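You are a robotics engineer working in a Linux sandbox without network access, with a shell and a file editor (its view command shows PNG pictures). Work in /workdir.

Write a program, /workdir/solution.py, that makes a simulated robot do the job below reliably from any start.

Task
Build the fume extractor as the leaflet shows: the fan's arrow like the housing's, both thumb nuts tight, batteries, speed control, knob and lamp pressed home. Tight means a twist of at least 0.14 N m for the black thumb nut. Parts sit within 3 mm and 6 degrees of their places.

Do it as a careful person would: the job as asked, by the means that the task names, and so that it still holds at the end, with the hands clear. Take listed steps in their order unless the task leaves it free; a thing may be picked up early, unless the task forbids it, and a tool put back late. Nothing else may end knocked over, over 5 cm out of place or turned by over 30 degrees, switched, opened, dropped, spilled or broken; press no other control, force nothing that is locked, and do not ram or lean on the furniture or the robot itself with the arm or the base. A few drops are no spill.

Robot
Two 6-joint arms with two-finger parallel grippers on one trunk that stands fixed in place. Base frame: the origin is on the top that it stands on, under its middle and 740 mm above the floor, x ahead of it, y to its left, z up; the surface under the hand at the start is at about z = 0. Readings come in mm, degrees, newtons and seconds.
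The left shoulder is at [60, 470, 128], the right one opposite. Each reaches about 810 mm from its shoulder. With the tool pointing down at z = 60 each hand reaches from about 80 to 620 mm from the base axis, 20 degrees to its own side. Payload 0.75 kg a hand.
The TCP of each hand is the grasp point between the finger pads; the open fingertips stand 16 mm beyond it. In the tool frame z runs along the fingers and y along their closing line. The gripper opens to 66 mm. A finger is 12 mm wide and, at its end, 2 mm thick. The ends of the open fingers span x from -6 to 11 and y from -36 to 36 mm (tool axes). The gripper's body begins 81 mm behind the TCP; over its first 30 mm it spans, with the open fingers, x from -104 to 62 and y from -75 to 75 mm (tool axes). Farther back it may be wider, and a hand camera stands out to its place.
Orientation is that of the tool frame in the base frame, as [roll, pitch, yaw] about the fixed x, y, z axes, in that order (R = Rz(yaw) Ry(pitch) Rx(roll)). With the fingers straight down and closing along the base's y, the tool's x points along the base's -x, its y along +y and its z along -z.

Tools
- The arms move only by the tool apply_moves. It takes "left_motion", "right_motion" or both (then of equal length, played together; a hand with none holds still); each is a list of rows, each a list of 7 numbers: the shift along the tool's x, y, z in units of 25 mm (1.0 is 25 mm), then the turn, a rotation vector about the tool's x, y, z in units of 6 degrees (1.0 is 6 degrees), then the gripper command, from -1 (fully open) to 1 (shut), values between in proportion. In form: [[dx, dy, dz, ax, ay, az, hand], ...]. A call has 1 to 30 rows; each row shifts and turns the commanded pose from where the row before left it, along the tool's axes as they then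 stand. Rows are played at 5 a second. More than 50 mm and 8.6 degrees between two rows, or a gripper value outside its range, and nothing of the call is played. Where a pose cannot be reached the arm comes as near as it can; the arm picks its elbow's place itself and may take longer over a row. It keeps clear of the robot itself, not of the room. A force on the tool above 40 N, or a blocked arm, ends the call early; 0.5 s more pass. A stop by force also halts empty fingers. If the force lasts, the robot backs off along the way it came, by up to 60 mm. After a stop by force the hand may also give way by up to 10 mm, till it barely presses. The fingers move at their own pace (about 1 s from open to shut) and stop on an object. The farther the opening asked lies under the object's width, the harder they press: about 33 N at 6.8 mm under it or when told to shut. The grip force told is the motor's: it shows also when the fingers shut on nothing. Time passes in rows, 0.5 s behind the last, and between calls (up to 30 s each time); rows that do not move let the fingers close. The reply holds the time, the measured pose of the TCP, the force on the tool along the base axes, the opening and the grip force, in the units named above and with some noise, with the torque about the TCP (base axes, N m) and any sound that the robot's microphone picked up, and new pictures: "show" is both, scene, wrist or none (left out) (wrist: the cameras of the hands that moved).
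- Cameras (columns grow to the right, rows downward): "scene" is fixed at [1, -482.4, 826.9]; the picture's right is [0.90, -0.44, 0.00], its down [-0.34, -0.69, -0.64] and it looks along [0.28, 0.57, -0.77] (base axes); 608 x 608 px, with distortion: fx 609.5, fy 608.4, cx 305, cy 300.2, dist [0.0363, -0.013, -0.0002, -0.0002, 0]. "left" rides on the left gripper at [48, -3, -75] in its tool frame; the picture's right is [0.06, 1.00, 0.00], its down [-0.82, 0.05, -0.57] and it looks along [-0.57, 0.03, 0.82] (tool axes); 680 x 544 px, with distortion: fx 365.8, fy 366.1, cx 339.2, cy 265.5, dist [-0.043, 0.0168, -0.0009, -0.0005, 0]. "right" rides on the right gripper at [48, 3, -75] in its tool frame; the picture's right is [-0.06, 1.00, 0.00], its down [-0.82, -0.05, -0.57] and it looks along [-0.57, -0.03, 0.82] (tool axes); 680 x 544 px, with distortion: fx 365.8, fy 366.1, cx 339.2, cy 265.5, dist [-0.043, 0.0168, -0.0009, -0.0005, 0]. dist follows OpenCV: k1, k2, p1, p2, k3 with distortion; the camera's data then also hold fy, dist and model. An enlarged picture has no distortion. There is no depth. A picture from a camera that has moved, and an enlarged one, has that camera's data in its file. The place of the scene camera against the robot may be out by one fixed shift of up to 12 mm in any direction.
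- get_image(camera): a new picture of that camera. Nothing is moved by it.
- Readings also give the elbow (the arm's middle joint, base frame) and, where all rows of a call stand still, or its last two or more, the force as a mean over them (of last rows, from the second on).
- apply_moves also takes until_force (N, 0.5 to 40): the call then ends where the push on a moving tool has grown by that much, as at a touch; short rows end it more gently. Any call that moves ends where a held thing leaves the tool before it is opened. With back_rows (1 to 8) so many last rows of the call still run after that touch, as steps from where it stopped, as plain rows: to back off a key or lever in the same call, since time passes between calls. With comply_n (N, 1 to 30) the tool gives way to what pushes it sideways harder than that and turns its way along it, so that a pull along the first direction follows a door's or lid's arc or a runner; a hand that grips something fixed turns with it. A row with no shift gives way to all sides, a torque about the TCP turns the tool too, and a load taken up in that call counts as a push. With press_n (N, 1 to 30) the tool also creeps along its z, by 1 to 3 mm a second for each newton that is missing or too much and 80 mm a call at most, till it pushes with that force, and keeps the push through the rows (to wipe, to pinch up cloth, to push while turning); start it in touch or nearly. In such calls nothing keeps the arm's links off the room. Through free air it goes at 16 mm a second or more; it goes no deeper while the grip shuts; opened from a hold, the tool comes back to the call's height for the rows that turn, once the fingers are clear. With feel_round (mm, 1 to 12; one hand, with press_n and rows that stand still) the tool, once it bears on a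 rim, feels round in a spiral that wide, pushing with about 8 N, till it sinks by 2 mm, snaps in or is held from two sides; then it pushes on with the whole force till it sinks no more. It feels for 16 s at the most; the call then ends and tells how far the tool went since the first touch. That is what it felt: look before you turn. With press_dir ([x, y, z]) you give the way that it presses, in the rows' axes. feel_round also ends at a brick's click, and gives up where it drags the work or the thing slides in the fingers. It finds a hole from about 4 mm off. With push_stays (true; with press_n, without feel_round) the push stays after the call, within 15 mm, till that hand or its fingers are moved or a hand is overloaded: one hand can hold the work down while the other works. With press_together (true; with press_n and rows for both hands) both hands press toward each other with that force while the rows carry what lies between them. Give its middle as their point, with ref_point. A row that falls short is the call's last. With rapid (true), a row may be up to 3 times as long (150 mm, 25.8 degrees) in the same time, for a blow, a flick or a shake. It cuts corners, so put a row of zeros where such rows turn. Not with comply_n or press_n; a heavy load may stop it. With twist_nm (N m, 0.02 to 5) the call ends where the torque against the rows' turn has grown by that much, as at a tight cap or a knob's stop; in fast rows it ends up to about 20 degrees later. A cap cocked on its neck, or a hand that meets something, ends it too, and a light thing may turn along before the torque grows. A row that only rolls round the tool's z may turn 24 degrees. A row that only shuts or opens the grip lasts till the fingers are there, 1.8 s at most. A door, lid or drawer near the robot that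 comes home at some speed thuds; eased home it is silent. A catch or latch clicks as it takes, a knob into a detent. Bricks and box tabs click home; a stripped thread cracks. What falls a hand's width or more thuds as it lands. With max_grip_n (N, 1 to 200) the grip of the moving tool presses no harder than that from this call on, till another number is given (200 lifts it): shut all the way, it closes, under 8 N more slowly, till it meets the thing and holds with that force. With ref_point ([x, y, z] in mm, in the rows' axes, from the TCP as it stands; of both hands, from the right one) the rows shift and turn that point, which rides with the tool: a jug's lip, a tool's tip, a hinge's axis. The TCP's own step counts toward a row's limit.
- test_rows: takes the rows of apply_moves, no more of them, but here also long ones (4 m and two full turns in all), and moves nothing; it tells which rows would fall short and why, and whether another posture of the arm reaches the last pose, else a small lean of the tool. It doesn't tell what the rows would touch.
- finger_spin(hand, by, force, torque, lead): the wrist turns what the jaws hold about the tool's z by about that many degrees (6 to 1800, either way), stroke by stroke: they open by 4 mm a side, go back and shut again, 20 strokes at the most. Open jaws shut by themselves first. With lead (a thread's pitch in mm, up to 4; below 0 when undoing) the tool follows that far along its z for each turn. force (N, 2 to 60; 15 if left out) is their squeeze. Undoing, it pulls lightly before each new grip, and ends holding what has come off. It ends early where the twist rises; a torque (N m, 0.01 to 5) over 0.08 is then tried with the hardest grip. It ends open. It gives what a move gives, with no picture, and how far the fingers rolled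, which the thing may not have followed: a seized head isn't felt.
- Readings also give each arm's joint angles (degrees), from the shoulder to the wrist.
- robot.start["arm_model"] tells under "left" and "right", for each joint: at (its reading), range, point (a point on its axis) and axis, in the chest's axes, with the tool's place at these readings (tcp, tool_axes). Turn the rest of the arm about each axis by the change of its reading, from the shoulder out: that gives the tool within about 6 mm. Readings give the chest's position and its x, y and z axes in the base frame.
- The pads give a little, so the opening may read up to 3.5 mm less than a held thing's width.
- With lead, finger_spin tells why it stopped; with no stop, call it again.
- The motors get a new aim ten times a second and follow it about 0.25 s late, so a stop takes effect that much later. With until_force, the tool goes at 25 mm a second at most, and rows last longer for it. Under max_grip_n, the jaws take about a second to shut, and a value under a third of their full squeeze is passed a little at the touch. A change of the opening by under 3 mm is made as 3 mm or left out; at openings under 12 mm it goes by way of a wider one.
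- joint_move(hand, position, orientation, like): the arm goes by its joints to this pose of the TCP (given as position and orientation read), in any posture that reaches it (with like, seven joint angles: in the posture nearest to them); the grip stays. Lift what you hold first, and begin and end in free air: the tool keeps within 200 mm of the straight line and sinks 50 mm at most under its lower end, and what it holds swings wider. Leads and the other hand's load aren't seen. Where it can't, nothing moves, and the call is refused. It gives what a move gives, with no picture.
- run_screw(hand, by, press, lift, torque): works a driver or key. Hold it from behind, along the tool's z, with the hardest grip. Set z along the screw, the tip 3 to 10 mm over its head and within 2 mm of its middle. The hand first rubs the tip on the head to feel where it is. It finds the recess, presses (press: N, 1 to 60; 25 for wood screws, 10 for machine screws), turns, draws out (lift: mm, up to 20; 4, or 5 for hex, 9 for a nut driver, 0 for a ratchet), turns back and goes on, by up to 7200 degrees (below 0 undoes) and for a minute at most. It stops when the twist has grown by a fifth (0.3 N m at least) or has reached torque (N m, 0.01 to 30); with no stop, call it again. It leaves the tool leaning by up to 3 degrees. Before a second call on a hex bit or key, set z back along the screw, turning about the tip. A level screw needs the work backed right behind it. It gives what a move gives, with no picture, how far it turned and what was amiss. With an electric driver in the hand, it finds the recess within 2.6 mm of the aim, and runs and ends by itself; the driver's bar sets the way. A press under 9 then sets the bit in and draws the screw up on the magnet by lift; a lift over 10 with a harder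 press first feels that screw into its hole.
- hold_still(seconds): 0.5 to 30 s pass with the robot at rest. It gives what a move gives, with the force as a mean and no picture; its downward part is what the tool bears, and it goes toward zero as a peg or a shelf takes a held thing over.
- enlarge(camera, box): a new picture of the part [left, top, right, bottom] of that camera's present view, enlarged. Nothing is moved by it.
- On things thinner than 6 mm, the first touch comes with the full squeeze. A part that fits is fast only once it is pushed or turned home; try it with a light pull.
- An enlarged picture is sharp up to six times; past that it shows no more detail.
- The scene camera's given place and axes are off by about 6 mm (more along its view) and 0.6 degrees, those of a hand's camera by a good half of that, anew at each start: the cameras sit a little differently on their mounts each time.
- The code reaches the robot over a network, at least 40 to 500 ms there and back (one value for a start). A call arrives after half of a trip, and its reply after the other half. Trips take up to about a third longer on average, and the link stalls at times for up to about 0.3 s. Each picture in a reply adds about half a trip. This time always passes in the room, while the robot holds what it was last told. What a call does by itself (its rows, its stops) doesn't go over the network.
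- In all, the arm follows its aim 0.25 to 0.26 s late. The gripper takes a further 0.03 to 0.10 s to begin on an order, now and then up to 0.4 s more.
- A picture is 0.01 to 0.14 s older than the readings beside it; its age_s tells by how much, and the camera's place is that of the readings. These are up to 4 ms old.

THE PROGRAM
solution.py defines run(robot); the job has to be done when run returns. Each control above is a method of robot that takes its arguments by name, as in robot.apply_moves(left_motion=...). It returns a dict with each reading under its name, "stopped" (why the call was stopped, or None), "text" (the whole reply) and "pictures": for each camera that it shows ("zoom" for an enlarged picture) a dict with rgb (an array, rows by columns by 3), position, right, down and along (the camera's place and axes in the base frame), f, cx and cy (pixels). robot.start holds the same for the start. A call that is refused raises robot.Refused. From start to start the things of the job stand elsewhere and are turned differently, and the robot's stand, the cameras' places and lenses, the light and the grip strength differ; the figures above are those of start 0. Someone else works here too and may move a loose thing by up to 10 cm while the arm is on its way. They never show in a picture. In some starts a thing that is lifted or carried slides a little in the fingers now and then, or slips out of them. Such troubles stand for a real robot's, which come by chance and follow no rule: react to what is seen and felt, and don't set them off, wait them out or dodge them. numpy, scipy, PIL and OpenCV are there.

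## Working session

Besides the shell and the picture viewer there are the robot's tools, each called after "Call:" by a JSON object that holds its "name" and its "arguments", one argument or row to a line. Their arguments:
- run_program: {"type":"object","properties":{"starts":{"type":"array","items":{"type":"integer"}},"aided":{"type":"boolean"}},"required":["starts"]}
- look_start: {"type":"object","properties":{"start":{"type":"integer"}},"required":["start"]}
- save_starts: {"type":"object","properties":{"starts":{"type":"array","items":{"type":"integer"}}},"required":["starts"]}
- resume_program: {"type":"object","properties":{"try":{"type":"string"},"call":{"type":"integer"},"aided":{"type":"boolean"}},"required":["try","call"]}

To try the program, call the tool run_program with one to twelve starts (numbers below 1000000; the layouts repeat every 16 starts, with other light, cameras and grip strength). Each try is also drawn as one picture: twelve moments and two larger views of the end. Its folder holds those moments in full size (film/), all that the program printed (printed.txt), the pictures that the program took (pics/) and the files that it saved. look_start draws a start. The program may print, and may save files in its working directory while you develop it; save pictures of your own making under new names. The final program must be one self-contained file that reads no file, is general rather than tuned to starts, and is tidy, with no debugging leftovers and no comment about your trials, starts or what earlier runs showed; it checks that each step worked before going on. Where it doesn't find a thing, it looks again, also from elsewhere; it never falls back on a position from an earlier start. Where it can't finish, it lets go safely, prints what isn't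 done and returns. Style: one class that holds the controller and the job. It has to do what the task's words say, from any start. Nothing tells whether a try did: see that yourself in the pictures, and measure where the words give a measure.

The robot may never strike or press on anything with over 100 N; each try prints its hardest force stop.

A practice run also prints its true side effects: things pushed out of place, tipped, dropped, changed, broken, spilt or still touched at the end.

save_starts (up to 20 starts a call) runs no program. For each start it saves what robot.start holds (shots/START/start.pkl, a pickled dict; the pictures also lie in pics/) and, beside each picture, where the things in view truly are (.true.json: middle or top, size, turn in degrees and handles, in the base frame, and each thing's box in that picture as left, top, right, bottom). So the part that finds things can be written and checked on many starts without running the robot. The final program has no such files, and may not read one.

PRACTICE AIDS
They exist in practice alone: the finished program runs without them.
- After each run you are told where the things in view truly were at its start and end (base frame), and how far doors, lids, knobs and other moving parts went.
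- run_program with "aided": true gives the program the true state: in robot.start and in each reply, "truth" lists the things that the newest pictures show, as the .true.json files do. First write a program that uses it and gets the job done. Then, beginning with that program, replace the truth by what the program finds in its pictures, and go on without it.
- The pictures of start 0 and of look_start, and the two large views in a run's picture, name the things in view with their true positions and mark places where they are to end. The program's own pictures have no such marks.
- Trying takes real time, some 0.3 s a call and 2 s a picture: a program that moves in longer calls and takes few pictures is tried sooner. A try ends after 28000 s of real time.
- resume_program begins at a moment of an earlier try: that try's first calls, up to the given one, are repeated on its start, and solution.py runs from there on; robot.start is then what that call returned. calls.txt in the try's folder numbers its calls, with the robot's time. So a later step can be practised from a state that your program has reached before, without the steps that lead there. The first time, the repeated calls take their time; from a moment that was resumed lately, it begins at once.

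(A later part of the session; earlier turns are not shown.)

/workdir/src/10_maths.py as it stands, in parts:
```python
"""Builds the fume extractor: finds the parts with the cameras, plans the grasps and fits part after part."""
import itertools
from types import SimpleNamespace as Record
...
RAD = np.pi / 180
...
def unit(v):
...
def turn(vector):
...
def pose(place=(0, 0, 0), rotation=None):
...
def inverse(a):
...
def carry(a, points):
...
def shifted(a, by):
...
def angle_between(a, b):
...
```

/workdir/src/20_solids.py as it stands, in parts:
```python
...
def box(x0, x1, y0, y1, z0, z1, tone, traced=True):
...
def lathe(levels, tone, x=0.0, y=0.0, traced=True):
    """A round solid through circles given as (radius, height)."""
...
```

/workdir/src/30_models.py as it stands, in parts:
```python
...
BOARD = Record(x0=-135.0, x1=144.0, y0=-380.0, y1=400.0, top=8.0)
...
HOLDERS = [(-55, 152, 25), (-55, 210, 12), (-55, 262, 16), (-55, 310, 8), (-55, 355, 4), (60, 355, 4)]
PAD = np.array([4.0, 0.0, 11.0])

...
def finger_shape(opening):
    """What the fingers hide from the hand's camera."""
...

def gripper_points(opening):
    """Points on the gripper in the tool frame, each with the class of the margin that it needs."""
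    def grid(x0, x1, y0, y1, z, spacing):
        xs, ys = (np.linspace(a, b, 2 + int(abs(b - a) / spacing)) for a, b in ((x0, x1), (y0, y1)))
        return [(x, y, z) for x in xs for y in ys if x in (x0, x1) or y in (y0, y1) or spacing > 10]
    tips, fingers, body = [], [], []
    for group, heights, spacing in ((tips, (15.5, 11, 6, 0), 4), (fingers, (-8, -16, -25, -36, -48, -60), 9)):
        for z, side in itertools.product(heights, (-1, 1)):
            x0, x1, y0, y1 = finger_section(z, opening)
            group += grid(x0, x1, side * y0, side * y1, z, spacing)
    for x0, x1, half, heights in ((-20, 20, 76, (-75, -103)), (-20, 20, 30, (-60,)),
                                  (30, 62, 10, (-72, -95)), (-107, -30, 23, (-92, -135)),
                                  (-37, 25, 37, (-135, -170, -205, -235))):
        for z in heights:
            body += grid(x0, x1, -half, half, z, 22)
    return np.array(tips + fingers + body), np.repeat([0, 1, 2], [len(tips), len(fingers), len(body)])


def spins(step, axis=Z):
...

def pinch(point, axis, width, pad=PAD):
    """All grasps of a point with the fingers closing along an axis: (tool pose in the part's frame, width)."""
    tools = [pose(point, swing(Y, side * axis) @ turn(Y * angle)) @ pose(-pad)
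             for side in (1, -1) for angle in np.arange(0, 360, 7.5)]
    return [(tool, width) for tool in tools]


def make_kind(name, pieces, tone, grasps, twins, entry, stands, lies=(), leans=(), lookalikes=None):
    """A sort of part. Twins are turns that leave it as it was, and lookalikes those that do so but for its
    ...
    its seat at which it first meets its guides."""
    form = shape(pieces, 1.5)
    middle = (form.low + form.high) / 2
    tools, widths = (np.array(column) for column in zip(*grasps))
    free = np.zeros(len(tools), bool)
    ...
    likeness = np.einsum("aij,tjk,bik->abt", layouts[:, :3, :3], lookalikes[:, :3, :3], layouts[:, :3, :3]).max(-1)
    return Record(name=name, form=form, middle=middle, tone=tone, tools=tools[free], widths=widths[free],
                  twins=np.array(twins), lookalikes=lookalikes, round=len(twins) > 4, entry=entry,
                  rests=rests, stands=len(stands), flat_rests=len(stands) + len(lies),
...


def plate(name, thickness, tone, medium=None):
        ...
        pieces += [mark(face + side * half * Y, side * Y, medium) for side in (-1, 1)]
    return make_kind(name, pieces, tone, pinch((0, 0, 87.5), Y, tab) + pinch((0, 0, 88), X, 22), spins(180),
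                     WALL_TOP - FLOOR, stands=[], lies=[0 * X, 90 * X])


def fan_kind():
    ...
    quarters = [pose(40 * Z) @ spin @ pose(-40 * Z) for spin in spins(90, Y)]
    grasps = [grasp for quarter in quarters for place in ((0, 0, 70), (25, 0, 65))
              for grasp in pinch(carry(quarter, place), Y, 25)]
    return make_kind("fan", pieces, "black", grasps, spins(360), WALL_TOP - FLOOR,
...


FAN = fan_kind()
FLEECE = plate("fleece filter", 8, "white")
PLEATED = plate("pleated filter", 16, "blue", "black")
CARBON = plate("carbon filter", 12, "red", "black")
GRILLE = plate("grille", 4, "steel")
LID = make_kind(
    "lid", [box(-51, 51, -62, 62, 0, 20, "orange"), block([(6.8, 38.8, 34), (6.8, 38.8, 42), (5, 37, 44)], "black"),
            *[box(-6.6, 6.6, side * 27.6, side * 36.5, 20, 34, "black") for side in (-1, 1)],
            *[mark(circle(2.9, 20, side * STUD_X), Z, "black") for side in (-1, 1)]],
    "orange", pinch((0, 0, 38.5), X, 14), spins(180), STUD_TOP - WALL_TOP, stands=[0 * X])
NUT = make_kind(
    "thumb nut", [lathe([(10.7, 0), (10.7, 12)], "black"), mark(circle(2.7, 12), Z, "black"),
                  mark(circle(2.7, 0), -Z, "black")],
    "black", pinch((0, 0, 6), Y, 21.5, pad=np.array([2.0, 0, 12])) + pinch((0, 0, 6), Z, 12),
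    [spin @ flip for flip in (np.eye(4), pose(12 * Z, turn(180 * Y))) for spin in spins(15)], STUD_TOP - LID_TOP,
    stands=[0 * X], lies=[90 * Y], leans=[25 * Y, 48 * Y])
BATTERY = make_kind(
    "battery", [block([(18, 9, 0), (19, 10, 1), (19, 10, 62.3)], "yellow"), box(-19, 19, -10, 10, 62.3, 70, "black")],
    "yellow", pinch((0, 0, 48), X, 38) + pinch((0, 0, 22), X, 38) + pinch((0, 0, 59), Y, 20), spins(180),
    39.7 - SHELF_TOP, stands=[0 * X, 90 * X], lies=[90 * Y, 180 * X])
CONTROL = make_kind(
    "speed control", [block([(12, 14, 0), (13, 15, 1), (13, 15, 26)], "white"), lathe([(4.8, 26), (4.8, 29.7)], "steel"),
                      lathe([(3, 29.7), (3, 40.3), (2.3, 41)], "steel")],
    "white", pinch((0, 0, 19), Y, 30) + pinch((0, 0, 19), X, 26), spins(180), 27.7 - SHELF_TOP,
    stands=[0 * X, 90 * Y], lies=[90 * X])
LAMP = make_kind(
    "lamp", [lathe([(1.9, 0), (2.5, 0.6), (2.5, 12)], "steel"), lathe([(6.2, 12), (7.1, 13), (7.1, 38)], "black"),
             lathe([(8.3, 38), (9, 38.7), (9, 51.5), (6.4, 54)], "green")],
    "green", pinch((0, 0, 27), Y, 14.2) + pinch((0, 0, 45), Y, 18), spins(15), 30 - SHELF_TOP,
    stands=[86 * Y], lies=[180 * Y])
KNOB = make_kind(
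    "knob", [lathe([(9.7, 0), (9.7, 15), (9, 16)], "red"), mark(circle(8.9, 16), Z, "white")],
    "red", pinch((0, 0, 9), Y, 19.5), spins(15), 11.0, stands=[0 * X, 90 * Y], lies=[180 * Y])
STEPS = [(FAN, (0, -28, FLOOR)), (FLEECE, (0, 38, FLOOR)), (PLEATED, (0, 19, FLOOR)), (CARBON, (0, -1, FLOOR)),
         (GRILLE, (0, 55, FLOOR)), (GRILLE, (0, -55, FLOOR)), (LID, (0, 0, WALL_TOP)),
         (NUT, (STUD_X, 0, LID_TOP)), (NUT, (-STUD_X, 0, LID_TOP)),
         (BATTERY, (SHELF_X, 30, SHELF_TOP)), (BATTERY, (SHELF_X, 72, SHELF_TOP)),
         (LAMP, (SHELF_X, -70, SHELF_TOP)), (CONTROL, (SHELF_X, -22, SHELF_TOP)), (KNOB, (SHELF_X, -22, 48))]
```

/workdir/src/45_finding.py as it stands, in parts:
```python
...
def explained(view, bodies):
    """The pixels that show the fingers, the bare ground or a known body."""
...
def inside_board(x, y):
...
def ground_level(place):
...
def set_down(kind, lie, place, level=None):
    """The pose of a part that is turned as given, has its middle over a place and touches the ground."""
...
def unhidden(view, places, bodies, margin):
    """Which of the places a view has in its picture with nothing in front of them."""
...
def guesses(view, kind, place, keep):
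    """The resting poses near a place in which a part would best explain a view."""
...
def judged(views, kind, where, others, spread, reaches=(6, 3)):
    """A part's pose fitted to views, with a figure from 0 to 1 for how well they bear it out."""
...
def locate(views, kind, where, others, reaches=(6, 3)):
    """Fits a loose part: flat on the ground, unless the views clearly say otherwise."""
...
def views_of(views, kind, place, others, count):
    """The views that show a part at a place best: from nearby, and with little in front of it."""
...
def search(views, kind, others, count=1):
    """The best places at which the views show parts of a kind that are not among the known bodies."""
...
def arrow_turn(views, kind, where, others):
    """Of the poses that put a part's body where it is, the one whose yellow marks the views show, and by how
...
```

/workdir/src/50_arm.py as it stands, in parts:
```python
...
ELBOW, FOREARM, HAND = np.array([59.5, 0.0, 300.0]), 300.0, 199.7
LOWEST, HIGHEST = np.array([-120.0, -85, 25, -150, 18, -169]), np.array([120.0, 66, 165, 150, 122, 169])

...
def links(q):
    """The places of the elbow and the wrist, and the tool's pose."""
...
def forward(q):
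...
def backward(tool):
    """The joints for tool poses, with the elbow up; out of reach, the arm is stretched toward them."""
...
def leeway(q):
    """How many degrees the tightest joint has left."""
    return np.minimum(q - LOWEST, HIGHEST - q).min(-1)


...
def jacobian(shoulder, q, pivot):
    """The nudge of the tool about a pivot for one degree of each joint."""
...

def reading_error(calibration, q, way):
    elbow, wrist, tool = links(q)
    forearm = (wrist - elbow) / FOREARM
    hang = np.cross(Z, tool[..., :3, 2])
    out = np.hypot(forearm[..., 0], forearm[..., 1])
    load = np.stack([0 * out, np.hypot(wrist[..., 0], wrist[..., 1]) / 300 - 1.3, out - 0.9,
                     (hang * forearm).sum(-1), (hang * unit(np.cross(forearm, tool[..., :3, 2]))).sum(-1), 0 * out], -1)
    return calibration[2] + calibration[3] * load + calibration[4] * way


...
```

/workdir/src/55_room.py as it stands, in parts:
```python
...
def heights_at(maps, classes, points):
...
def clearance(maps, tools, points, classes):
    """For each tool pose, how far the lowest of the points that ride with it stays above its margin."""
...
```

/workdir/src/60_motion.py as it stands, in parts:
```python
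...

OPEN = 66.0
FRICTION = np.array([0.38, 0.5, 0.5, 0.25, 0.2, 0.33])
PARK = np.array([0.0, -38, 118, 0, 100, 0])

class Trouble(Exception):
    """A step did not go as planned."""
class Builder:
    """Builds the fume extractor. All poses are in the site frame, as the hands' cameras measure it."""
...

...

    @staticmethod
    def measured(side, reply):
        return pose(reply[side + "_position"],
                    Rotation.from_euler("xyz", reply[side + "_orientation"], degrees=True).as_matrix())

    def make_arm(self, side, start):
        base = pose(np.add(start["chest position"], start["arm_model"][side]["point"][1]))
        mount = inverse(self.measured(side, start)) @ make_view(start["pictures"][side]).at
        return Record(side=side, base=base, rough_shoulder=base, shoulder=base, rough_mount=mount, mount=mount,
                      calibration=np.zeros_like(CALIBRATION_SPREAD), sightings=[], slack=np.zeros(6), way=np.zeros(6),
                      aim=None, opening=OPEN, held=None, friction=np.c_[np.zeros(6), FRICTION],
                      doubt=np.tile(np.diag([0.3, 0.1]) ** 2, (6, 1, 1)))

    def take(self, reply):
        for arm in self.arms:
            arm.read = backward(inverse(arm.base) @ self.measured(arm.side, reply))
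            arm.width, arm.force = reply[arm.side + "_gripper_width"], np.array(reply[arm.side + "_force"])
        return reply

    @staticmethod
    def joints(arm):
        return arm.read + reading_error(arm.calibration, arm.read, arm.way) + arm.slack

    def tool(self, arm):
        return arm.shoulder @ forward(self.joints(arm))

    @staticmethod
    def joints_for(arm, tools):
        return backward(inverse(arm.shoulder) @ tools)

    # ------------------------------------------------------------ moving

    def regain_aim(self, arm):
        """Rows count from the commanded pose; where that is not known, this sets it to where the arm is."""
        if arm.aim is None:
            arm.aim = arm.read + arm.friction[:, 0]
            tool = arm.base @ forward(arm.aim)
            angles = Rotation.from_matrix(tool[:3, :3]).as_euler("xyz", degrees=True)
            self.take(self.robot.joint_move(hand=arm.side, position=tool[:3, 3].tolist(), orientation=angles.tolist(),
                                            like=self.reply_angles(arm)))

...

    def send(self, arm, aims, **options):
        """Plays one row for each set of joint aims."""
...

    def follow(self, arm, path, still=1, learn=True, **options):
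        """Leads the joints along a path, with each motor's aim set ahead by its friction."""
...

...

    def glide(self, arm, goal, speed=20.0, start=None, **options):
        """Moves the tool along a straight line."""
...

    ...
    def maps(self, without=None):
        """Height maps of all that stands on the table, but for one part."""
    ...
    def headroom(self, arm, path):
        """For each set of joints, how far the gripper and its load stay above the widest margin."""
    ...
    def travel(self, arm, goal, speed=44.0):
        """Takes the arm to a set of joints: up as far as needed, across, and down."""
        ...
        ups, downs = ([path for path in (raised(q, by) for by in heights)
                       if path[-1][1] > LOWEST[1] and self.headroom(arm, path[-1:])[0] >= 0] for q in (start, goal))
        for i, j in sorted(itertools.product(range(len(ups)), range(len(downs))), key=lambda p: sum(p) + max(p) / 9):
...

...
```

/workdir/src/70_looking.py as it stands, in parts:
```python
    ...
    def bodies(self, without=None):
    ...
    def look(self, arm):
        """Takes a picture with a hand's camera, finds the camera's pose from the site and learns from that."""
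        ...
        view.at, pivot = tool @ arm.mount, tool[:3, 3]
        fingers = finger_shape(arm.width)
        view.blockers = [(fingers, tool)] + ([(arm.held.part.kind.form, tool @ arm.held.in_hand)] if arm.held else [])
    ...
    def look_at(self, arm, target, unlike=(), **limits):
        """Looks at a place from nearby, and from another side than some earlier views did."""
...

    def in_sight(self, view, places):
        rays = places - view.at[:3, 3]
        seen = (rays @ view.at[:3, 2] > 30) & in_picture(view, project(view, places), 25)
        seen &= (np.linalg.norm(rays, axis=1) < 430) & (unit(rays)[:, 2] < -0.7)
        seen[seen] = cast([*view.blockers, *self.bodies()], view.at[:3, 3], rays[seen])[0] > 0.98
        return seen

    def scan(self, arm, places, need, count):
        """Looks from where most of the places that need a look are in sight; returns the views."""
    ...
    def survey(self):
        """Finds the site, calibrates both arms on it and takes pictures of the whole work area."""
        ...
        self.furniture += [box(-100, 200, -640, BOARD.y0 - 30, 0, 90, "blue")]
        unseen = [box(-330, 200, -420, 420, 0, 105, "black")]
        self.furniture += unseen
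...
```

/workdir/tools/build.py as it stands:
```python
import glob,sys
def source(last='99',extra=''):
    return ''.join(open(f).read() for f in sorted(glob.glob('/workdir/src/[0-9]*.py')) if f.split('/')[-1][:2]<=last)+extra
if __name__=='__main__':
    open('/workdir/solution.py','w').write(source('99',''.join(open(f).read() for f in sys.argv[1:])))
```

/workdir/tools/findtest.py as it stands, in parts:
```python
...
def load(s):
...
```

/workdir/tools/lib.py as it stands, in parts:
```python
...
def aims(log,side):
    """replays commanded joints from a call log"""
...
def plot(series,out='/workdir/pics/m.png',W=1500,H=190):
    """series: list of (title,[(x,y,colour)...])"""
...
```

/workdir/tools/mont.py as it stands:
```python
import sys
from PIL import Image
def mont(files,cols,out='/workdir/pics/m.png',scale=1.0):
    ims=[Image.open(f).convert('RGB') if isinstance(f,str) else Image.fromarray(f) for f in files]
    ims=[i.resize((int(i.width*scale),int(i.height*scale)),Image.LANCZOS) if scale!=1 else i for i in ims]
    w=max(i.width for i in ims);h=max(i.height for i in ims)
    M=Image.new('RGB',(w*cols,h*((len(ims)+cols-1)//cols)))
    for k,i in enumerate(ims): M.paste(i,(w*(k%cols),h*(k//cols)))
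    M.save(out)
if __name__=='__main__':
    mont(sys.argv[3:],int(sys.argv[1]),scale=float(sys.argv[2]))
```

```bash
cd /workdir
cat > /tmp/k.py <<'E'
exec(open('/workdir/tools/lib.py').read())
rows=[]
for f in sorted(glob.glob('runs/011*/survey.pkl')):
    if 'start1/' in f: continue
    v,a,log=pickle.load(open(f,'rb'))
    for side in ('left','right'):
        A=aims(log,side);base=pose((60,470 if side=='left' else -470,128))
        for p,x in zip(A[:-1],A[1:]):
            if x.n!='apply_moves' or x.k.get('show'): continue
            tool=base@forward(x.read);J=jacobian(base,x.read,tool[:3,3])
            J=J*np.array([1e-3]*3+[RAD]*3)[:,None]/RAD
            tau=J.T@np.r_[x.r[side+'_force'],x.r[side+'_torque']]
            # last direction of each joint
            C=forward(x.aim);qs=[x.aim]
            for row in x.k[side+'_motion'][::-1]:
                C=C@inverse(pose(np.array(row[:3])*25,turn(np.array(row[3:6])*6)));qs.append(backward(C))
            qs=np.array(qs);d=qs[0]-qs;s=np.array([np.sign(d[np.argmax(np.abs(d[:,j])>1.5),j]) if np.abs(d[:,j]).max()>1.5 else 0 for j in range(6)])
            rows.append((int(f.split('start')[1].split('/')[0]),side=='left',x.read,x.aim-x.read,tau,s))
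st,lf,Q,L,T,S=(np.array(c) for c in zip(*rows))
pickle.dump((st,lf,Q,L,T,S),open('/tmp/lag.pkl','wb'))
e,w,t=links(Q);r=lambda p:p[:,0]*np.cos(Q[:,0]*RAD)+p[:,1]*np.sin(Q[:,0]*RAD)
fa=(w-e)/300;hang=np.cross(Z,t[:,:3,2])
F={0:[],1:[r(e)/300,r(fa),r(t[:,:3,2])],2:[r(fa),r(t[:,:3,2])],3:[(hang*fa).sum(1)],4:[(hang*unit(np.cross(fa,t[:,:3,2]))).sum(1)],5:[t[:,2,1]]}
print(len(Q))
for j in range(6):
    m=S[:,j]!=0
    M=np.c_[tuple([L[:,j]*RAD,np.ones(len(Q))]+F[j])][m];c=np.linalg.lstsq(M,T[m,j],rcond=None)[0]
    print('J',j+1,'tau~[lag,1,load]',c,'res',(T[m,j]-M@c).std().round(3),end=' || ')
    M=np.c_[tuple([np.ones(len(Q))]+F[j]+[S[:,j]]+[S[:,j]*f for f in F[j]])];c=np.linalg.lstsq(M[m],L[m,j],rcond=None)[0]
    res=L[:,j]-M@c
    print('lag~',c,'res',res[m].std().round(3))
    per=np.array([np.linalg.lstsq(M[k][:,[0,1+len(F[j])]],res[k],rcond=None)[0] for k in [(st==s)&(lf==l)&m for s in set(st) for l in (0,1)]])
    print('     per-arm bias sd %.2f fric sd %.2f'%tuple(per.std(0)))
E
python3 /tmp/k.py
```

```text
208
J 1 tau~[lag,1,load] [-29.92  -0.11] res 0.893 || lag~ [0.01 0.3 ] res 0.194
     per-arm bias sd 0.06 fric sd 0.08
J 2 tau~[lag,1,load] [31.06  1.5   0.89 -1.01  0.31] res 0.766 || lag~ [-2.3  -0.93  1.71 -0.14  1.38  0.45 -0.96  0.05] res 0.225
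     per-arm bias sd 0.07 fric sd 0.07
J 3 tau~[lag,1,load] [-187.34    9.82  -11.29    0.66] res 2.146 || lag~ [ 4.04 -4.59 -0.07  2.98 -2.54 -0.16] res 0.4
     per-arm bias sd 0.13 fric sd 0.16
J 4 tau~[lag,1,load] [-26.15   0.     0.06] res 0.324 || lag~ [-0.01 -0.51  0.13 -0.03] res 0.144
     per-arm bias sd 0.05 fric sd 0.04
J 5 tau~[lag,1,load] [7.05 0.31 2.42] res 2.123 || lag~ [-0.06 -0.32  0.11  0.02] res 0.27
     per-arm bias sd 0.09 fric sd 0.11
J 6 tau~[lag,1,load] [-12.08   0.01   0.01] res 0.07 || lag~ [0.02 0.04 0.3  0.04] res 0.235
     per-arm bias sd 0.08 fric sd 0.07
```

```bash
cd /workdir; cat tools/stiff.py | head -40; cat dev/stair.py; python3 - <<'E'
exec(open('/workdir/tools/lib.py').read())
d=pickle.load(open('runs/010_start0/log.pkl','rb'))
print(type(d),len(d))
log=d if isinstance(d,list) else d[-1]
print(log[-1][2]['text'])
E
```

```text
from kin import *
np.set_printoptions(precision=2,suppress=True,linewidth=200)
for run,sn,hs in(('007_start6',6,('left','right')),('004_start5',5,('right',)),('005_start7',7,('left','right'))):
  st=pickle.load(open(f'/workdir/shots/{sn}/start.pkl','rb'));L=pickle.load(open(f'/workdir/runs/{run}/log.pkl','rb'))
  for h in hs:
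    K=Kin(st['arm_model'][h]);A=[];b=[]
    for tag,r,c in L:
        if tag not in('stair','ramp','go','view'): continue
        if tag=='view' and h not in r['pictures']: continue
        q=K.ik(P_(r,h),Q(r,h));T,J,_,_=K.fk(q,True);J=J.copy();J[:3]*=180/np.pi/1000
        e=np.radians(K.ik(c[h],q)-q);M=-np.linalg.inv(J.T);w=np.array([2,2,2,20,20,20])[:,None]
        A.append(np.c_[M*e,M]*w);b.append(np.r_[r[h+'_force'],r[h+'_torque']]*w[:,0])
    A=np.vstack(A);b=np.concatenate(b);x=np.linalg.lstsq(A,b,rcond=None)[0]
    print(sn,h,'kp',x[:6],'bias',x[6:],'res',(b-A@x).reshape(-1,6).std(0)/w[:,0],'sig',b.reshape(-1,6).std(0)/w[:,0])
def run(robot):
    robot = Logged(robot); b = Builder(robot)
    for a in b.arms: a.shoulder = a.rough_shoulder = pose((-333, -22, 0)) @ a.base
    arm = b.use(b.arms[0])
    try:
        b.travel(arm, b.joints_for(arm, pose((0, 58, 215), turn(180 * Y))))
        a0 = arm.aim.copy()
        for d, n in ((.08, 22), (-.08, 40), (.08, 36)):
            for i in range(n): b.send(arm, (arm.aim + d)[None])
        for i in range(4): b.send(arm, np.tile(arm.aim, (5, 1)))
        for d, n in ((-.5, 8), (.5, 8)):
            for i in range(n): b.send(arm, arm.aim + d * np.linspace(.2, 1, 5)[:, None])
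    finally:
        pickle.dump(robot.log, open('log.pkl', 'wb'))
<class 'list'> 122
clock: 129.4
left_position: [339.2, 90.8, 189.1]
left_orientation: [175.1, -1.4, -179.9]
left_force: [-2.5, 1.8, 1.6]
left_torque: [-0.16, 0.0, 0.13]
left_gripper_width: 66.1
left_gripper_force: 0.0
left_joint angles: [54.3, 26.7, 0.0, 59.7, -1.7, 98.4, 54.2]
left_elbow: [170.0, 316.9, 368.9]
right_position: [215.3, -471.0, 250.9]
right_orientation: [-179.7, 0.0, 116.6]
right_force: [-0.4, -0.1, -0.4]
right_torque: [0.01, 0.02, 0.0]
right_gripper_width: 66.1
right_gripper_force: 0.0
right_joint angles: [-0.1, -38.4, 0.0, 118.7, -0.1, 99.9, 63.2]
right_elbow: [-79.2, -469.8, 400.0]
left joints allow a turn about the tool's z of: [230.0, -120.0]
chest position: [0.0, 0.0, 128.0]
chest axes: [[1.0, 0.0, 0.0], [0.0, 1.0, 0.0], [0.0, 0.0, 1.0]]
```

```bash
cd /workdir; cat > /tmp/k2.py <<'E'
exec(open('/workdir/tools/lib.py').read())
ser=[]
for run in ('010_start0','010_start3'):
    log=pickle.load(open(f'runs/{run}/log.pkl','rb'));A=aims(log,'left')[3:];base=pose((60,470,128))
    tau=[]
    for x in A:
        tool=base@forward(x.read);J=jacobian(base,x.read,tool[:3,3])*np.array([1e-3]*3+[RAD]*3)[:,None]/RAD
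        tau.append(-J.T@np.r_[x.r['left_force'],x.r['left_torque']])
    tau=np.array(tau);L=np.array([x.aim-x.read for x in A])
    print(run,'K',[round(np.polyfit(L[:,j]*RAD,tau[:,j],1)[0],1) for j in range(6)],'corr',[round(np.corrcoef(L[:,j],tau[:,j])[0,1],2) for j in range(6)])
    if not ser:
        for j in range(6): ser.append((f'J{j+1} tau (red) lag*k (blue)',[(np.arange(len(L)),tau[:,j],(0,0,255)),(np.arange(len(L)),(L[:,j]-L[:,j].mean())*RAD*[43,265,227,10,37,10.4][j]+tau[:,j].mean(),(255,0,0))]))
plot(ser,H=150,W=1200)
E
python3 /tmp/k2.py
```

```text
010_start0 K [np.float64(49.6), np.float64(73.8), np.float64(66.0), np.float64(50.7), np.float64(29.6), np.float64(15.2)] corr [np.float64(0.76), np.float64(0.7), np.float64(0.16), np.float64(0.59), np.float64(0.11), np.float64(0.62)]
010_start3 K [np.float64(52.7), np.float64(102.2), np.float64(52.1), np.float64(60.6), np.float64(86.4), np.float64(21.3)] corr [np.float64(0.73), np.float64(0.76), np.float64(0.16), np.float64(0.62), np.float64(0.31), np.float64(0.91)]
```

View /workdir/pics/m.png

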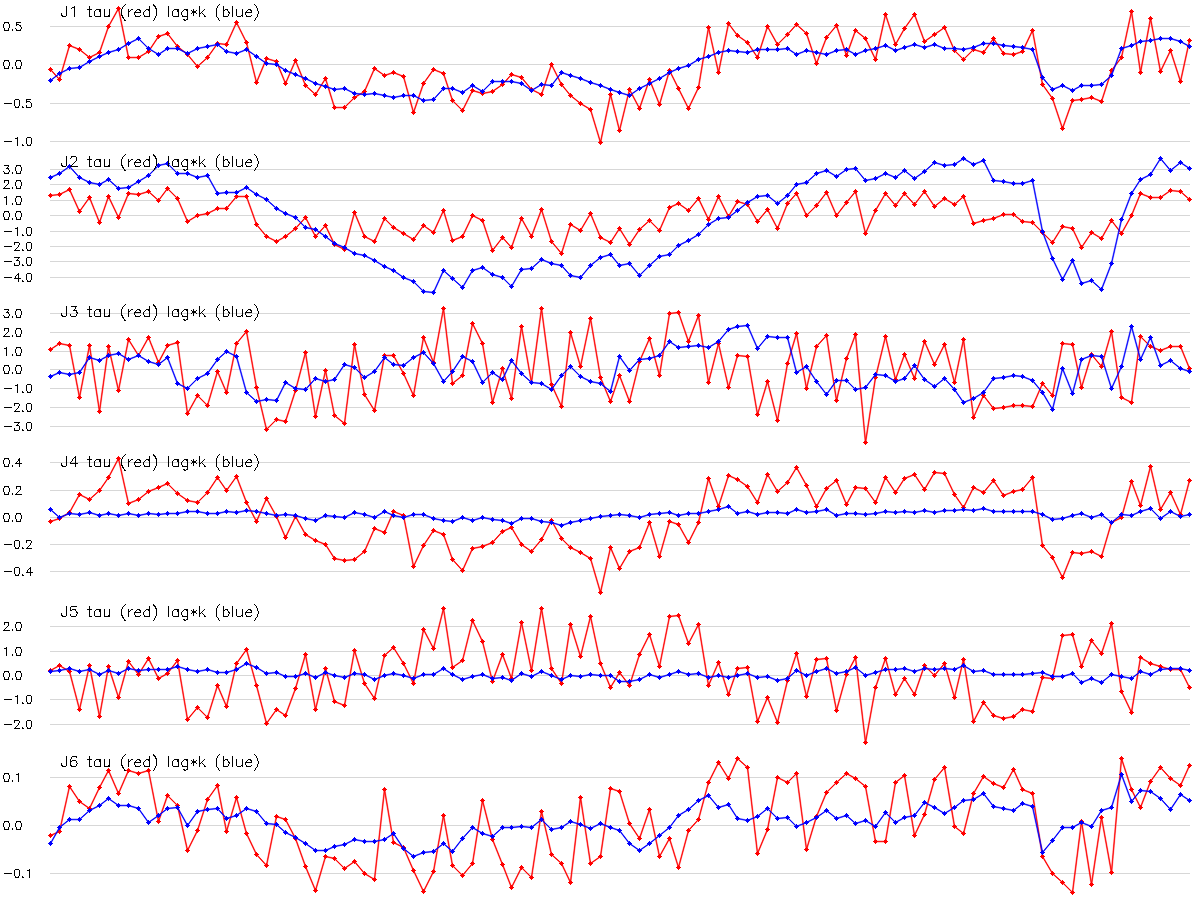

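```bash
cd /workdir; cat > /tmp/k3.py <<'E'
exec(open('/workdir/tools/lib.py').read())
st,lf,Q,L,T,S=pickle.load(open('/tmp/lag.pkl','rb'))
e,w,t=links(Q);r=lambda p:p[:,0]*np.cos(Q[:,0]*RAD)+p[:,1]*np.sin(Q[:,0]*RAD)
fa=(w-e)/300;hang=np.cross(Z,t[:,:3,2])
G=np.c_[r(w)/300-1.3,r(w)/300-1.3,r(fa)-.9,(hang*fa).sum(1),(hang*unit(np.cross(fa,t[:,:3,2]))).sum(1),t[:,2,1]]
ser=[]
for j in range(6):
    m=S[:,j]!=0
    M=np.c_[np.ones(len(Q)),G[:,j],S[:,j],S[:,j]*G[:,j]]
    c=optimize.least_squares(lambda c:(M@c-L[:,j])[m],np.zeros(4),loss='soft_l1',f_scale=.1).x
    print(j+1,c,'mad',1.48*np.median(np.abs(M@c-L[:,j])[m]))
    o=np.argsort(G[:,j]);ser.append((f'J{j+1}',[(G[o,j][S[o,j]==s],L[o,j][S[o,j]==s],col) for s,col in ((1,(0,0,255)),(-1,(255,0,0)))]))
plot(ser,H=150,W=1000)
E
python3 /tmp/k3.py
```

```text
1 [ 0.01 -0.03  0.29 -0.1 ] mad 0.14313465593031663
2 [-0.9  -0.93  0.55  0.43] mad 0.19818673701388217
3 [-0.12 -4.23  0.57 -1.56] mad 0.3273847327047057
4 [-0.01 -0.48  0.13 -0.02] mad 0.12139007038818225
5 [-0.04 -0.28  0.1   0.05] mad 0.25084691226005384
6 [0.01 0.02 0.3  0.03] mad 0.21381082865321074
```

View /workdir/pics/m.png

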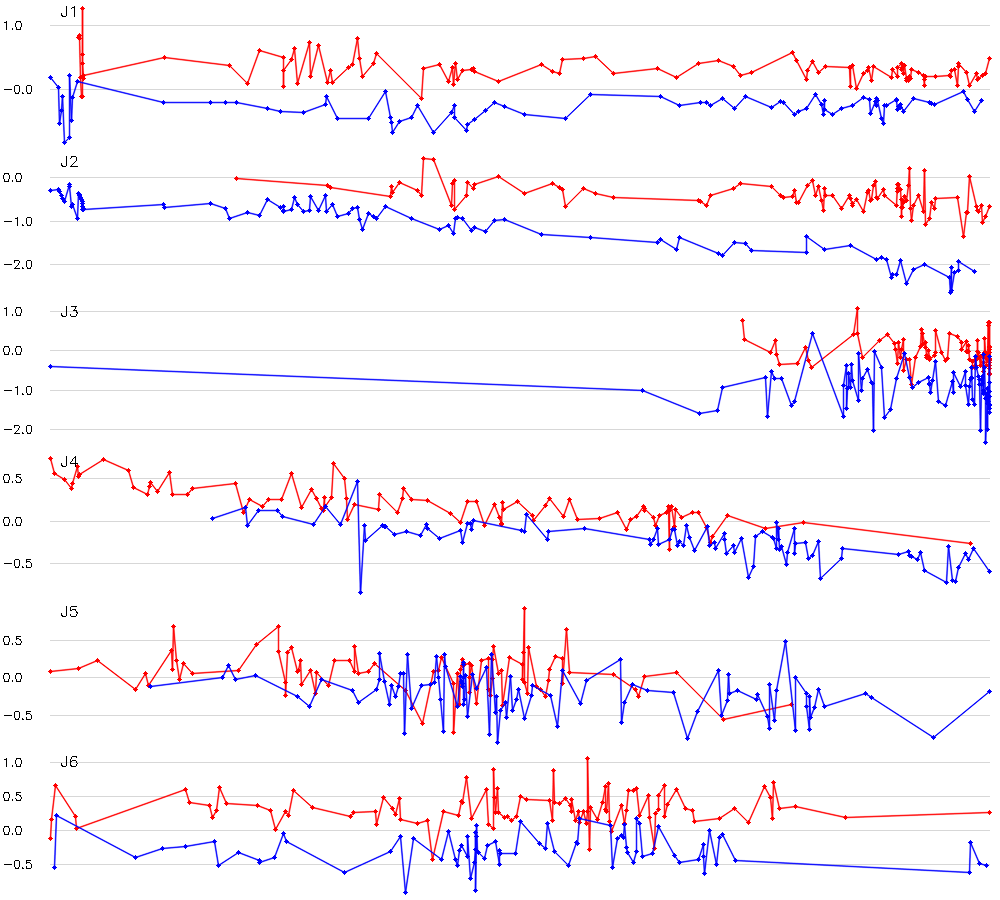

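```bash
cd /workdir; python3 - <<'E'
s=open('src/50_arm.py').read()
s=s.replace('''    """How many degrees the tightest joint has left."""
    return np.minimum(q - LOWEST, HIGHEST - q).min(-1)
''','''    """How many degrees the tightest joint has left. The upper arm may not lean far back over the table's ends."""
    aside = ELBOW[2] * np.minimum(np.sin(q[..., 1] * RAD), 0) * np.sin(q[..., 0] * RAD)
    return np.minimum(np.minimum(q - LOWEST, HIGHEST - q).min(-1), (90 - np.abs(aside)) / 3)
''')
s=s.replace('''def reading_error(calibration, q, way):
    elbow''','''def loads(q):
    """For each joint, a figure for the weight that it bears, about zero in the middle of the work area."""
    elbow''').replace('''    load = np.stack([0 * out,''','''    return np.stack([0 * out,''').replace('''    return calibration[2] + calibration[3] * load + calibration[4] * way''','''

def reading_error(calibration, q, way):
    return calibration[2] + calibration[3] * loads(q) + calibration[4] * way''')
s=s.replace("LOWEST, HIGHEST = np.array([-120.0, -85, 25,","LOWEST, HIGHEST = np.array([-120.0, -85, 18,")
open('src/50_arm.py','w').write(s)

s=open('src/60_motion.py').read()
s=s.replace('''FRICTION = np.array([0.38, 0.5, 0.5, 0.25, 0.2, 0.33])
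''','''# A joint stops short of its aim by a sag and, in the way that it turns, by its friction; both grow with its load.
LAG = np.array([[0, -0.9, -0.45, 0, -0.04, 0], [0.31, 0.55, 0.38, 0.13, 0.1, 0.3]]).T
LAG_PER_LOAD = np.array([[0, -0.93, -0.6, -0.48, -0.28, 0], [0, 0.43, 0, 0, 0, 0]]).T
LAG_SCATTER = np.array([0.09, 0.11, 0.18, 0.1, 0.18, 0.17])
STIFFNESS = np.array([50.0, 200, 200, 55, 100, 15])
''')
s=s.replace('''friction=np.c_[np.zeros(6), FRICTION],
                      doubt=np.tile(np.diag([0.3, 0.1]) ** 2, (6, 1, 1)))''','''lag=LAG.copy(),
                      doubt=np.tile(np.diag([0.12, 0.08]) ** 2, (6, 1, 1)))''')
s=s.replace("arm.aim = arm.read + arm.friction[:, 0]","arm.aim = arm.read + self.lag(arm, arm.read, 0)")
a=s.index("    def follow(");b=s.index("    def glide(")
s=s[:a]+'''    @staticmethod
    def lag(arm, q, push):
        sag, friction = (arm.lag + LAG_PER_LOAD * loads(q)[:, None]).T
        return sag + push * np.maximum(friction, 0.06)

    def follow(self, arm, path, still=1, learn=True, press=None, **options):
        """Leads the joints along a path, with each motor's aim set ahead by its lag. Press is a wrench for the
        tool to exert at each point of the path."""
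        self.regain_aim(arm)
        start = anchor = self.joints(arm)
        push, aims = np.zeros(6), []
        for i, q in enumerate(path):
            moving = np.abs(q - anchor) > 0.015
            push, anchor = np.where(moving, np.sign(q - anchor), push), np.where(moving, q, anchor)
            arm.way = np.where(push != 0, push, arm.way)
            aims.append(q - reading_error(arm.calibration, q, arm.way) - arm.slack + self.lag(arm, q, push))
            if press is not None:
                slopes = jacobian(arm.shoulder, q, carry(arm.shoulder @ forward(q), PAD))
                aims[-1] += (press[i] * np.repeat([1e-3 / RAD, 1], 3)) @ slopes / STIFFNESS / RAD
        reply = self.send(arm, np.array(aims + aims[-1:] * still), **options)
        if learn and press is None and not reply["stopped"]:
            self.learn_lag(arm, push, np.abs(path[-1] - start))
        return reply

    def learn_lag(self, arm, push, travel):
        """A Kalman filter tracks each joint's sag and friction."""
        drift = min(0.1, 0.012 + 0.002 * travel[:5].sum())
        surprise = np.clip(arm.aim - arm.read - self.lag(arm, arm.read, push), -0.5, 0.5)
        for joint in range(6):
            doubt = arm.doubt[joint] + np.diag([drift, 0.4 * drift]) ** 2
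            if push[joint]:
                effect = np.array([1.0, push[joint]])
                gain = doubt @ effect / (effect @ doubt @ effect + LAG_SCATTER[joint] ** 2)
                arm.lag[joint] += gain * surprise[joint]
                doubt = doubt - np.outer(gain, effect @ doubt)
            arm.doubt[joint] = doubt
        arm.lag = np.clip(arm.lag, LAG - [0.8, 0.25], LAG + [0.8, 0.4])

'''+s[b:]
s=s.replace("if path[-1][1] > LOWEST[1] and self.headroom(arm, path[-1:])[0] >= 0]","if leeway(path[-1]) > -6 and self.headroom(arm, path[-1:])[0] >= 0]")
open('src/60_motion.py','w').write(s)

s=open('src/70_looking.py').read()
s=s.replace('''        unseen = [box''','''        self.furniture += [box(-560, 400, y + 125 * np.sign(y), 720 * np.sign(y), 0, 900, "white")
                           for y in (arm.shoulder[1, 3] for arm in self.arms)]
        unseen = [box''')
a=s.index("    def in_sight(");b=s.index("    def scan(")
s=s[:a]+'''    def in_sight(self, view, places):
        rays = places - view.at[:3, 3]
        seen = (np.linalg.norm(rays, axis=1) < 430) & (unit(rays)[:, 2] < -0.7)
        seen[seen] = unhidden(view, places[seen], self.bodies(), 25)
        return seen

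'''+s[b:]
s=s.replace("fingers = finger_shape(arm.width)","fingers = finger_shape(arm.held.width if arm.held else arm.width)")
open('src/70_looking.py','w').write(s)

s=open('src/30_models.py').read()
s=s.replace("def pinch(point, axis, width, pad=PAD):","def pinch(point, axis, width, cost=0.0, pad=PAD):")
s=s.replace("(tool pose in the part's frame, width).","its pose in the part's frame, width and cost.").replace("along an axis: its pose","along an axis: the tool's pose")
s=s.replace("return [(tool, width) for tool in tools]","return [(tool, width, cost) for tool in tools]")
s=s.replace("tools, widths = (np.array","tools, widths, costs = (np.array").replace("widths=widths[free],","widths=widths[free],\n                  costs=costs[free],")
s=s.replace("pinch((0, 0, 87.5), Y, tab) + pinch((0, 0, 88), X, 22)","pinch((0, 0, 87.5), Y, tab, 15) + pinch((0, 0, 88), X, 22)")
s=s.replace('''for place in ((0, 0, 70), (25, 0, 65))
              for grasp in pinch(carry(quarter, place), Y, 25)]''','''for place in ((0, 0, 70), (25, 0, 65))
              for grasp in pinch(carry(quarter, place), Y, 25, place[0] / 3)]''')
open('src/30_models.py','w').write(s)
E
cat > src/75_inventory.py <<'E'

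    # ------------------------------------------------------------ keeping track of the parts

    def inventory(self):
        """Finds the parts: first those that stand in the holders, then the loose ones."""
        self.parts = [Record(kind=kind, pose=None, fitted=False, views=[]) for kind, _ in STEPS]
        for kind, (x, y, _) in zip((FAN, CARBON, PLEATED, FLEECE, GRILLE, GRILLE), HOLDERS):
            next(part for part in self.parts if part.kind is kind and part.pose is None).pose = pose((x, y, HOLDER_FLOOR))
        for part in [part for part in self.parts if part.pose is not None]:
            others = self.bodies(part)
            views = views_of(self.views, part.kind, carry(part.pose, part.kind.middle) + 20 * Z, others, 3)
            result = judged(views, part.kind, part.pose, others, [1, 1, 0.5, 1, 1, 1], (4, 3)) if views else None
            part.pose, part.views = (result.pose, views) if result and result.quality > 0.25 else (None, [])
        order = [LID, PLEATED, CARBON, BATTERY, LAMP, KNOB, FAN, FLEECE, CONTROL, GRILLE, NUT]
        for part in sorted(self.parts, key=lambda part: order.index(part.kind)):
            if part.pose is None:
                self.find_in(self.views, part)

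    def find_in(self, views, part):
        """Searches views for a part; a doubtful find has to be borne out by a closer look."""
        others = self.bodies(part)
        for result in search(views, part.kind, others)[:3]:
            part.pose = result.pose
            part.views = views_of(views, part.kind, carry(part.pose, part.kind.middle), others, 3)
            if result.quality > 0.5 or result.quality > 0.15 and self.examine(part):
                return True
        part.pose, part.views = None, []
        return False

    def nearer_arm(self, place):
        return min(self.arms, key=lambda arm: np.linalg.norm((arm.shoulder[:3, 3] - place)[:2])
                   - 110 * (np.abs(self.joints(arm) - PARK)[:3].max() > 8))

    def examine(self, part, count=2):
        """Measures a loose part's pose anew from nearby; tells whether it is there."""
        place, others, views = carry(part.pose, part.kind.middle), self.bodies(part), []
        arm = self.nearer_arm(place)
        for _ in range(count):
            views.append(self.look_at(arm, place, views, distance=np.array([130, 200]) + part.kind.radius, slant=35))
        starts = [part.pose]
        for view in views:
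            view.novel = ~explained(view, others)
            starts += guesses(view, part.kind, place, 2)
        result = max((locate(views, part.kind, start, others, (12, 6, 3)) for start in starts), key=lambda r: r.quality)
        if result.quality > 0.38:
            part.pose, part.views = result.pose, views
        return result.quality > 0.38

    def recover(self, part, place):
        """Looks for a part around the place where it was last known, then farther and farther from there."""
        part.pose, views = None, []
        places = np.array([(x, y, 15.0) for x in range(-300, 191, 25) for y in range(-410, 411, 25)])
        for radius in (130, 260, 900, 900):
            need = 1.0 * (np.linalg.norm((places - place)[:, :2], axis=1) < radius)
            first = self.nearer_arm(place)
            for arm in [first] + [arm for arm in self.arms if arm is not first]:
                fresh = self.scan(arm, places, need, 3 if radius < 200 else 6)
                views += fresh
                if fresh and self.find_in(views, part):
                    return
        raise Trouble(f"the {part.kind.name} can't be found")

    def read_arrow(self, part):
        """Makes sure which way round the fan lies, from its arrow and the label on its hub."""
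        place, others = carry(part.pose, part.kind.middle), self.bodies(part)
        for _ in range(5):
            part.pose, lead = arrow_turn(part.views, part.kind, part.pose, others)
            if lead > 40:
                return
            part.views.append(self.look_at(self.nearer_arm(place), place, part.views, distance=(170, 260), slant=60))
E
cat > src/80_planning.py <<'E'

    # ------------------------------------------------------------ planning

    def grasps_at(self, arm, part, where, seating=False):
        """For each grasp of a part at a pose: how awkward it is (infinite if it can't be done), and the tool's pose."""
        kind = part.kind
        costs, best = np.full(len(kind.tools), np.inf), np.zeros((len(kind.tools), 4, 4))
        lies = where @ kind.twins
        up = np.einsum("tj,gjk->tgk", lies[:, 2, :3], kind.tools[:, :3, :3])
        steepest = 3 if seating and kind is NUT else 66
        twin, grasp = np.nonzero((np.abs(up[..., 1]) < 0.42) & (up[..., 2] < -np.cos(steepest * RAD)))
        tools, up = lies[twin] @ kind.tools[grasp], up[twin, grasp]
        rise = kind.entry + 3 if seating else 30
        low, high = self.joints_for(arm, tools), self.joints_for(arm, shifted(tools, Z * rise))
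        spare = np.where(np.abs(high - low).max(1) < 70, np.minimum(leeway(low), leeway(high)), -1)
        room = np.full(len(tools), -1.0)
        for width in set(kind.widths[grasp]):
            some = (kind.widths[grasp] == width) & (spare > 1)
            room[some] = sum(share * clearance(self.maps(part), tools[some], *gripper_points(width + gap)).clip(-99, 6)
                             for gap, share in ((7, 0.75), (15, 0.02)))
        cost = (kind.costs[grasp] + 3 * (np.arccos(-up[:, 2].clip(-1, 1)) / (30 * RAD)) ** 2 + 60 * np.abs(up[:, 1])
                + 40 / np.maximum(spare, 1) + 12 / (1 + np.maximum(room, 0)) + (low[:, 3] / 45) ** 2
                + (low[:, 5] / 110) ** 2)
        for i in np.argsort(-cost):
            if room[i] > 0:
                costs[grasp[i]], best[grasp[i]] = cost[i], tools[i]
        return costs, best

    def free_spots(self, part, count=14):
        """Places on flat ground with room for a part, spread over the work area."""
        grid = np.stack(np.meshgrid(np.arange(-300.0, 150, 5), np.arange(-400.0, 400, 5)), -1)
        flat = (np.abs(heights_at(self.maps(part), 1, grid) - ground_level(grid)) < 1) & (
            np.abs(inside_board(grid[..., 0], grid[..., 1])) > 5)
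        room = ndimage.distance_transform_edt(flat) * 5 - np.linalg.norm(part.kind.form.high - part.kind.middle)
        worth = np.where(room > 4, np.minimum(room, 35) - np.abs(grid[..., 1]) / 20, -np.inf)
        spots = []
        while len(spots) < count and worth.max() > -np.inf:
            spots.append(grid.reshape(-1, 2)[worth.argmax()])
            worth[np.linalg.norm(grid - spots[-1], axis=-1) < 70] = -np.inf
        return spots

    def plan(self, part, seat, whim=0.0):
        """The first move of the easiest way to get a part to its seat, directly or by setting it down between.
        Whim varies the choice after a failure."""
        kind = part.kind
        poses = [part.pose, seat]
        tables = [[self.grasps_at(arm, part, where, where is seat) for arm in self.arms] for where in poses]
        bias = whim * self.random.random((len(self.arms), len(kind.tools)))
        costs = np.array([[cost for cost, _ in row] for row in tables]) + bias
        if (costs[0] + costs[1]).min() > MOVE_COST + 25:
            rests = [spin @ rest for rest in kind.rests[:kind.stands]
                     for spin in spins(360 if kind.round and abs(rest[2, 2]) > 0.99 else 30)]
            poses += [set_down(kind, rest, spot) for spot in self.free_spots(part) for rest in rests]
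            tables += [[self.grasps_at(arm, part, where) for arm in self.arms] for where in poses[2:]]
            costs = np.array([[cost for cost, _ in row] for row in tables]) + bias
        rest_of_way = np.where(np.arange(len(poses)) == 1, 0, np.inf)
        for _ in range(4):
            onward = (costs + rest_of_way[:, None, None])[1:]
            totals = costs + onward.min(0) + MOVE_COST
            rest_of_way[2:] = totals[2:].min((1, 2))
        if not np.isfinite(totals[0].min()):
            return None
        side, grasp = np.unravel_index(totals[0].argmin(), totals[0].shape)
        target = 1 + onward[:, side, grasp].argmin()
        return Record(cost=totals[0].min(), arm=self.arms[side], part=part, grasp=kind.tools[grasp],
                      width=kind.widths[grasp], pick=tables[0][side][1][grasp], seating=target == 1,
                      goal=tables[target][side][1][grasp] @ inverse(kind.tools[grasp]))
E
sed -i 's/^OPEN = 66.0/OPEN, MOVE_COST = 66.0, 40.0/' src/60_motion.py
sed -i 's/^PAD = np.array/HOLDER_FLOOR = 12.0\nPAD = np.array/' src/30_models.py
python3 - <<'E'
s=open('/workdir/src/30_models.py').read()
s=s.replace("def gripper_points(opening):","@functools.lru_cache(64)\ndef gripper_points(opening):")
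open('/workdir/src/30_models.py','w').write(s)
s=open('/workdir/src/10_maths.py').read().replace("import itertools","import functools\nimport itertools")
open('/workdir/src/10_maths.py','w').write(s)
E
cat > tools/plantest.py <<'E'
exec(open('/workdir/tools/findtest.py').read().split("if __name__")[0])
def builder(s):
    views,arms=load(s);b=Builder.__new__(Builder);b.random=np.random.default_rng(0);b.arms=arms;b.views=views;b.cached_maps=(None,None);b.parts=[]
    site=inverse(arms[0].shoulder@inverse(arms[0].base))
    stands = [(inverse(site)[:3, 3], 60, 700)] + [(arm.shoulder[:3, 3], 110, 190) for arm in arms]
    b.furniture = [lathe([(radius, 0), (radius, top)], "black", *place[:2]) for place, radius, top in stands]
    b.furniture += [box(205 + 15 * i, 400, -330, 330, 0, 30 * (i + 1), "white") for i in range(10)]+[box(-100, 200, -640, BOARD.y0 - 30, 0, 90, "blue")]
    f=f'/tmp/parts{s}.pkl'
    if not os.path.exists(f):
        b.examine=lambda part:True;b.inventory();b.read_arrow=None
        p=b.parts[0];p.pose=arrow_turn(p.views,FAN,p.pose,b.bodies(p))[0]
        pickle.dump([p.pose for p in b.parts],open(f,'wb'))
    b.parts=[Record(kind=k,pose=p,fitted=False,views=[]) for (k,_),p in zip(STEPS,pickle.load(open(f,'rb')))]
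    return b
if __name__=='__main__':
  for s in map(int,sys.argv[1:]):
    b=builder(s);print('== ',s);t0=time.time()
    for kind,seat in STEPS:
        seat=pose(seat);ps=[p for p in b.parts if p.kind is kind and not p.fitted and p.pose is not None]
        if not ps: print(kind.name,'none');continue
        ms=[b.plan(p,seat) for p in ps];ms=[m for m in ms if m]
        if not ms: print(kind.name,'NO PLAN',end=' | ');ps[0].pose=seat;ps[0].fitted=True;continue
        m=min(ms,key=lambda m:m.cost);p=m.part;print(kind.name.split()[0][:5],round(m.cost),end=':')
        for i in range(5):
            tl=lambda t:round(angle_between(t[:3,2],-Z))
            print(f' {m.arm.side[0]}w{m.width:.0f} {tl(m.pick)}>{tl(m.goal@m.grasp)}',end='');p.pose=m.goal
            if m.seating: break
            m=b.plan(p,seat)
        p.fitted=True;print(' |',end=' ')
    print(round(time.time()-t0),'s')
E
export OMP_NUM_THREADS=1 OPENBLAS_NUM_THREADS=1; (python3 tools/plantest.py 0 2 > /tmp/a.txt 2>&1 &  python3 tools/plantest.py 15 8 > /tmp/b.txt 2>&1; wait); cat /tmp/a.txt /tmp/b.txt
```

```text
==  0
fan 49: lw25 7>8 | fleec 49: lw22 1>0 | pleat 49: lw22 0>0 | carbo 49: lw22 8>8 | grill 48: lw22 0>0 | grill 51: lw22 15>15 | lid 48: lw14 0>0 | thumb 65: lw22 22>0 | thumb 53: rw22 0>0 | batte 116: lw38 30>60 lw20 0>0 | batte 120: rw38 0>0 lw38 52>38 | lamp 127: rw18 10>4 rw18 41>45 | speed control NO PLAN | knob 50: rw20 8>7 | 14 s
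==  2
fan 49: lw25 7>8 | fleec 50: lw22 1>0 | pleat 49: lw22 0>0 | carbo 48: lw22 7>8 | grill 48: lw22 0>0 | grill 51: lw22 15>15 | lid 48: lw14 8>8 | thumb 105: rw22 0>0 lw22 0>0 | thumb 53: rw22 0>0 | batte 116: rw38 37>52 rw20 11>11 | battery NO PLAN | lamp 74: rw18 38>48 | speed control NO PLAN | knob 128: rw20 8>0 rw20 52>38 | 15 s
==  15
fan 54: rw25 18>18 | fleec 49: lw22 8>8 | pleat 50: lw22 15>15 | carbo 51: lw22 16>15 | grill 48: lw22 7>8 | grill 56: lw22 30>30 | lid 49: lw14 15>15 | thumb 53: rw22 0>0 | thumb 52: rw22 0>0 | batte 161: rw38 0>0 rw38 38>52 rw20 4>4 | battery NO PLAN | lamp 70: rw18 37>49 | speed control NO PLAN | knob 50: rw20 7>7 | 13 s
==  8
fan 49: lw25 12>12 | fleec 50: lw22 0>0 | pleat 49: lw22 0>0 | carbo 49: lw22 7>8 | grill 48: lw22 0>0 | grill 51: lw22 15>15 | lid 48: lw14 0>0 | thumb 112: rw22 12>12 lw22 0>0 | thumb 53: rw22 0>0 | batte 163: rw38 8>8 rw38 38>52 rw20 4>4 | batte 121: rw38 0>0 lw38 52>38 | lamp 80: rw18 27>60 | speed control NO PLAN | knob 128: rw20 7>4 rw20 45>45 | 16 s
```

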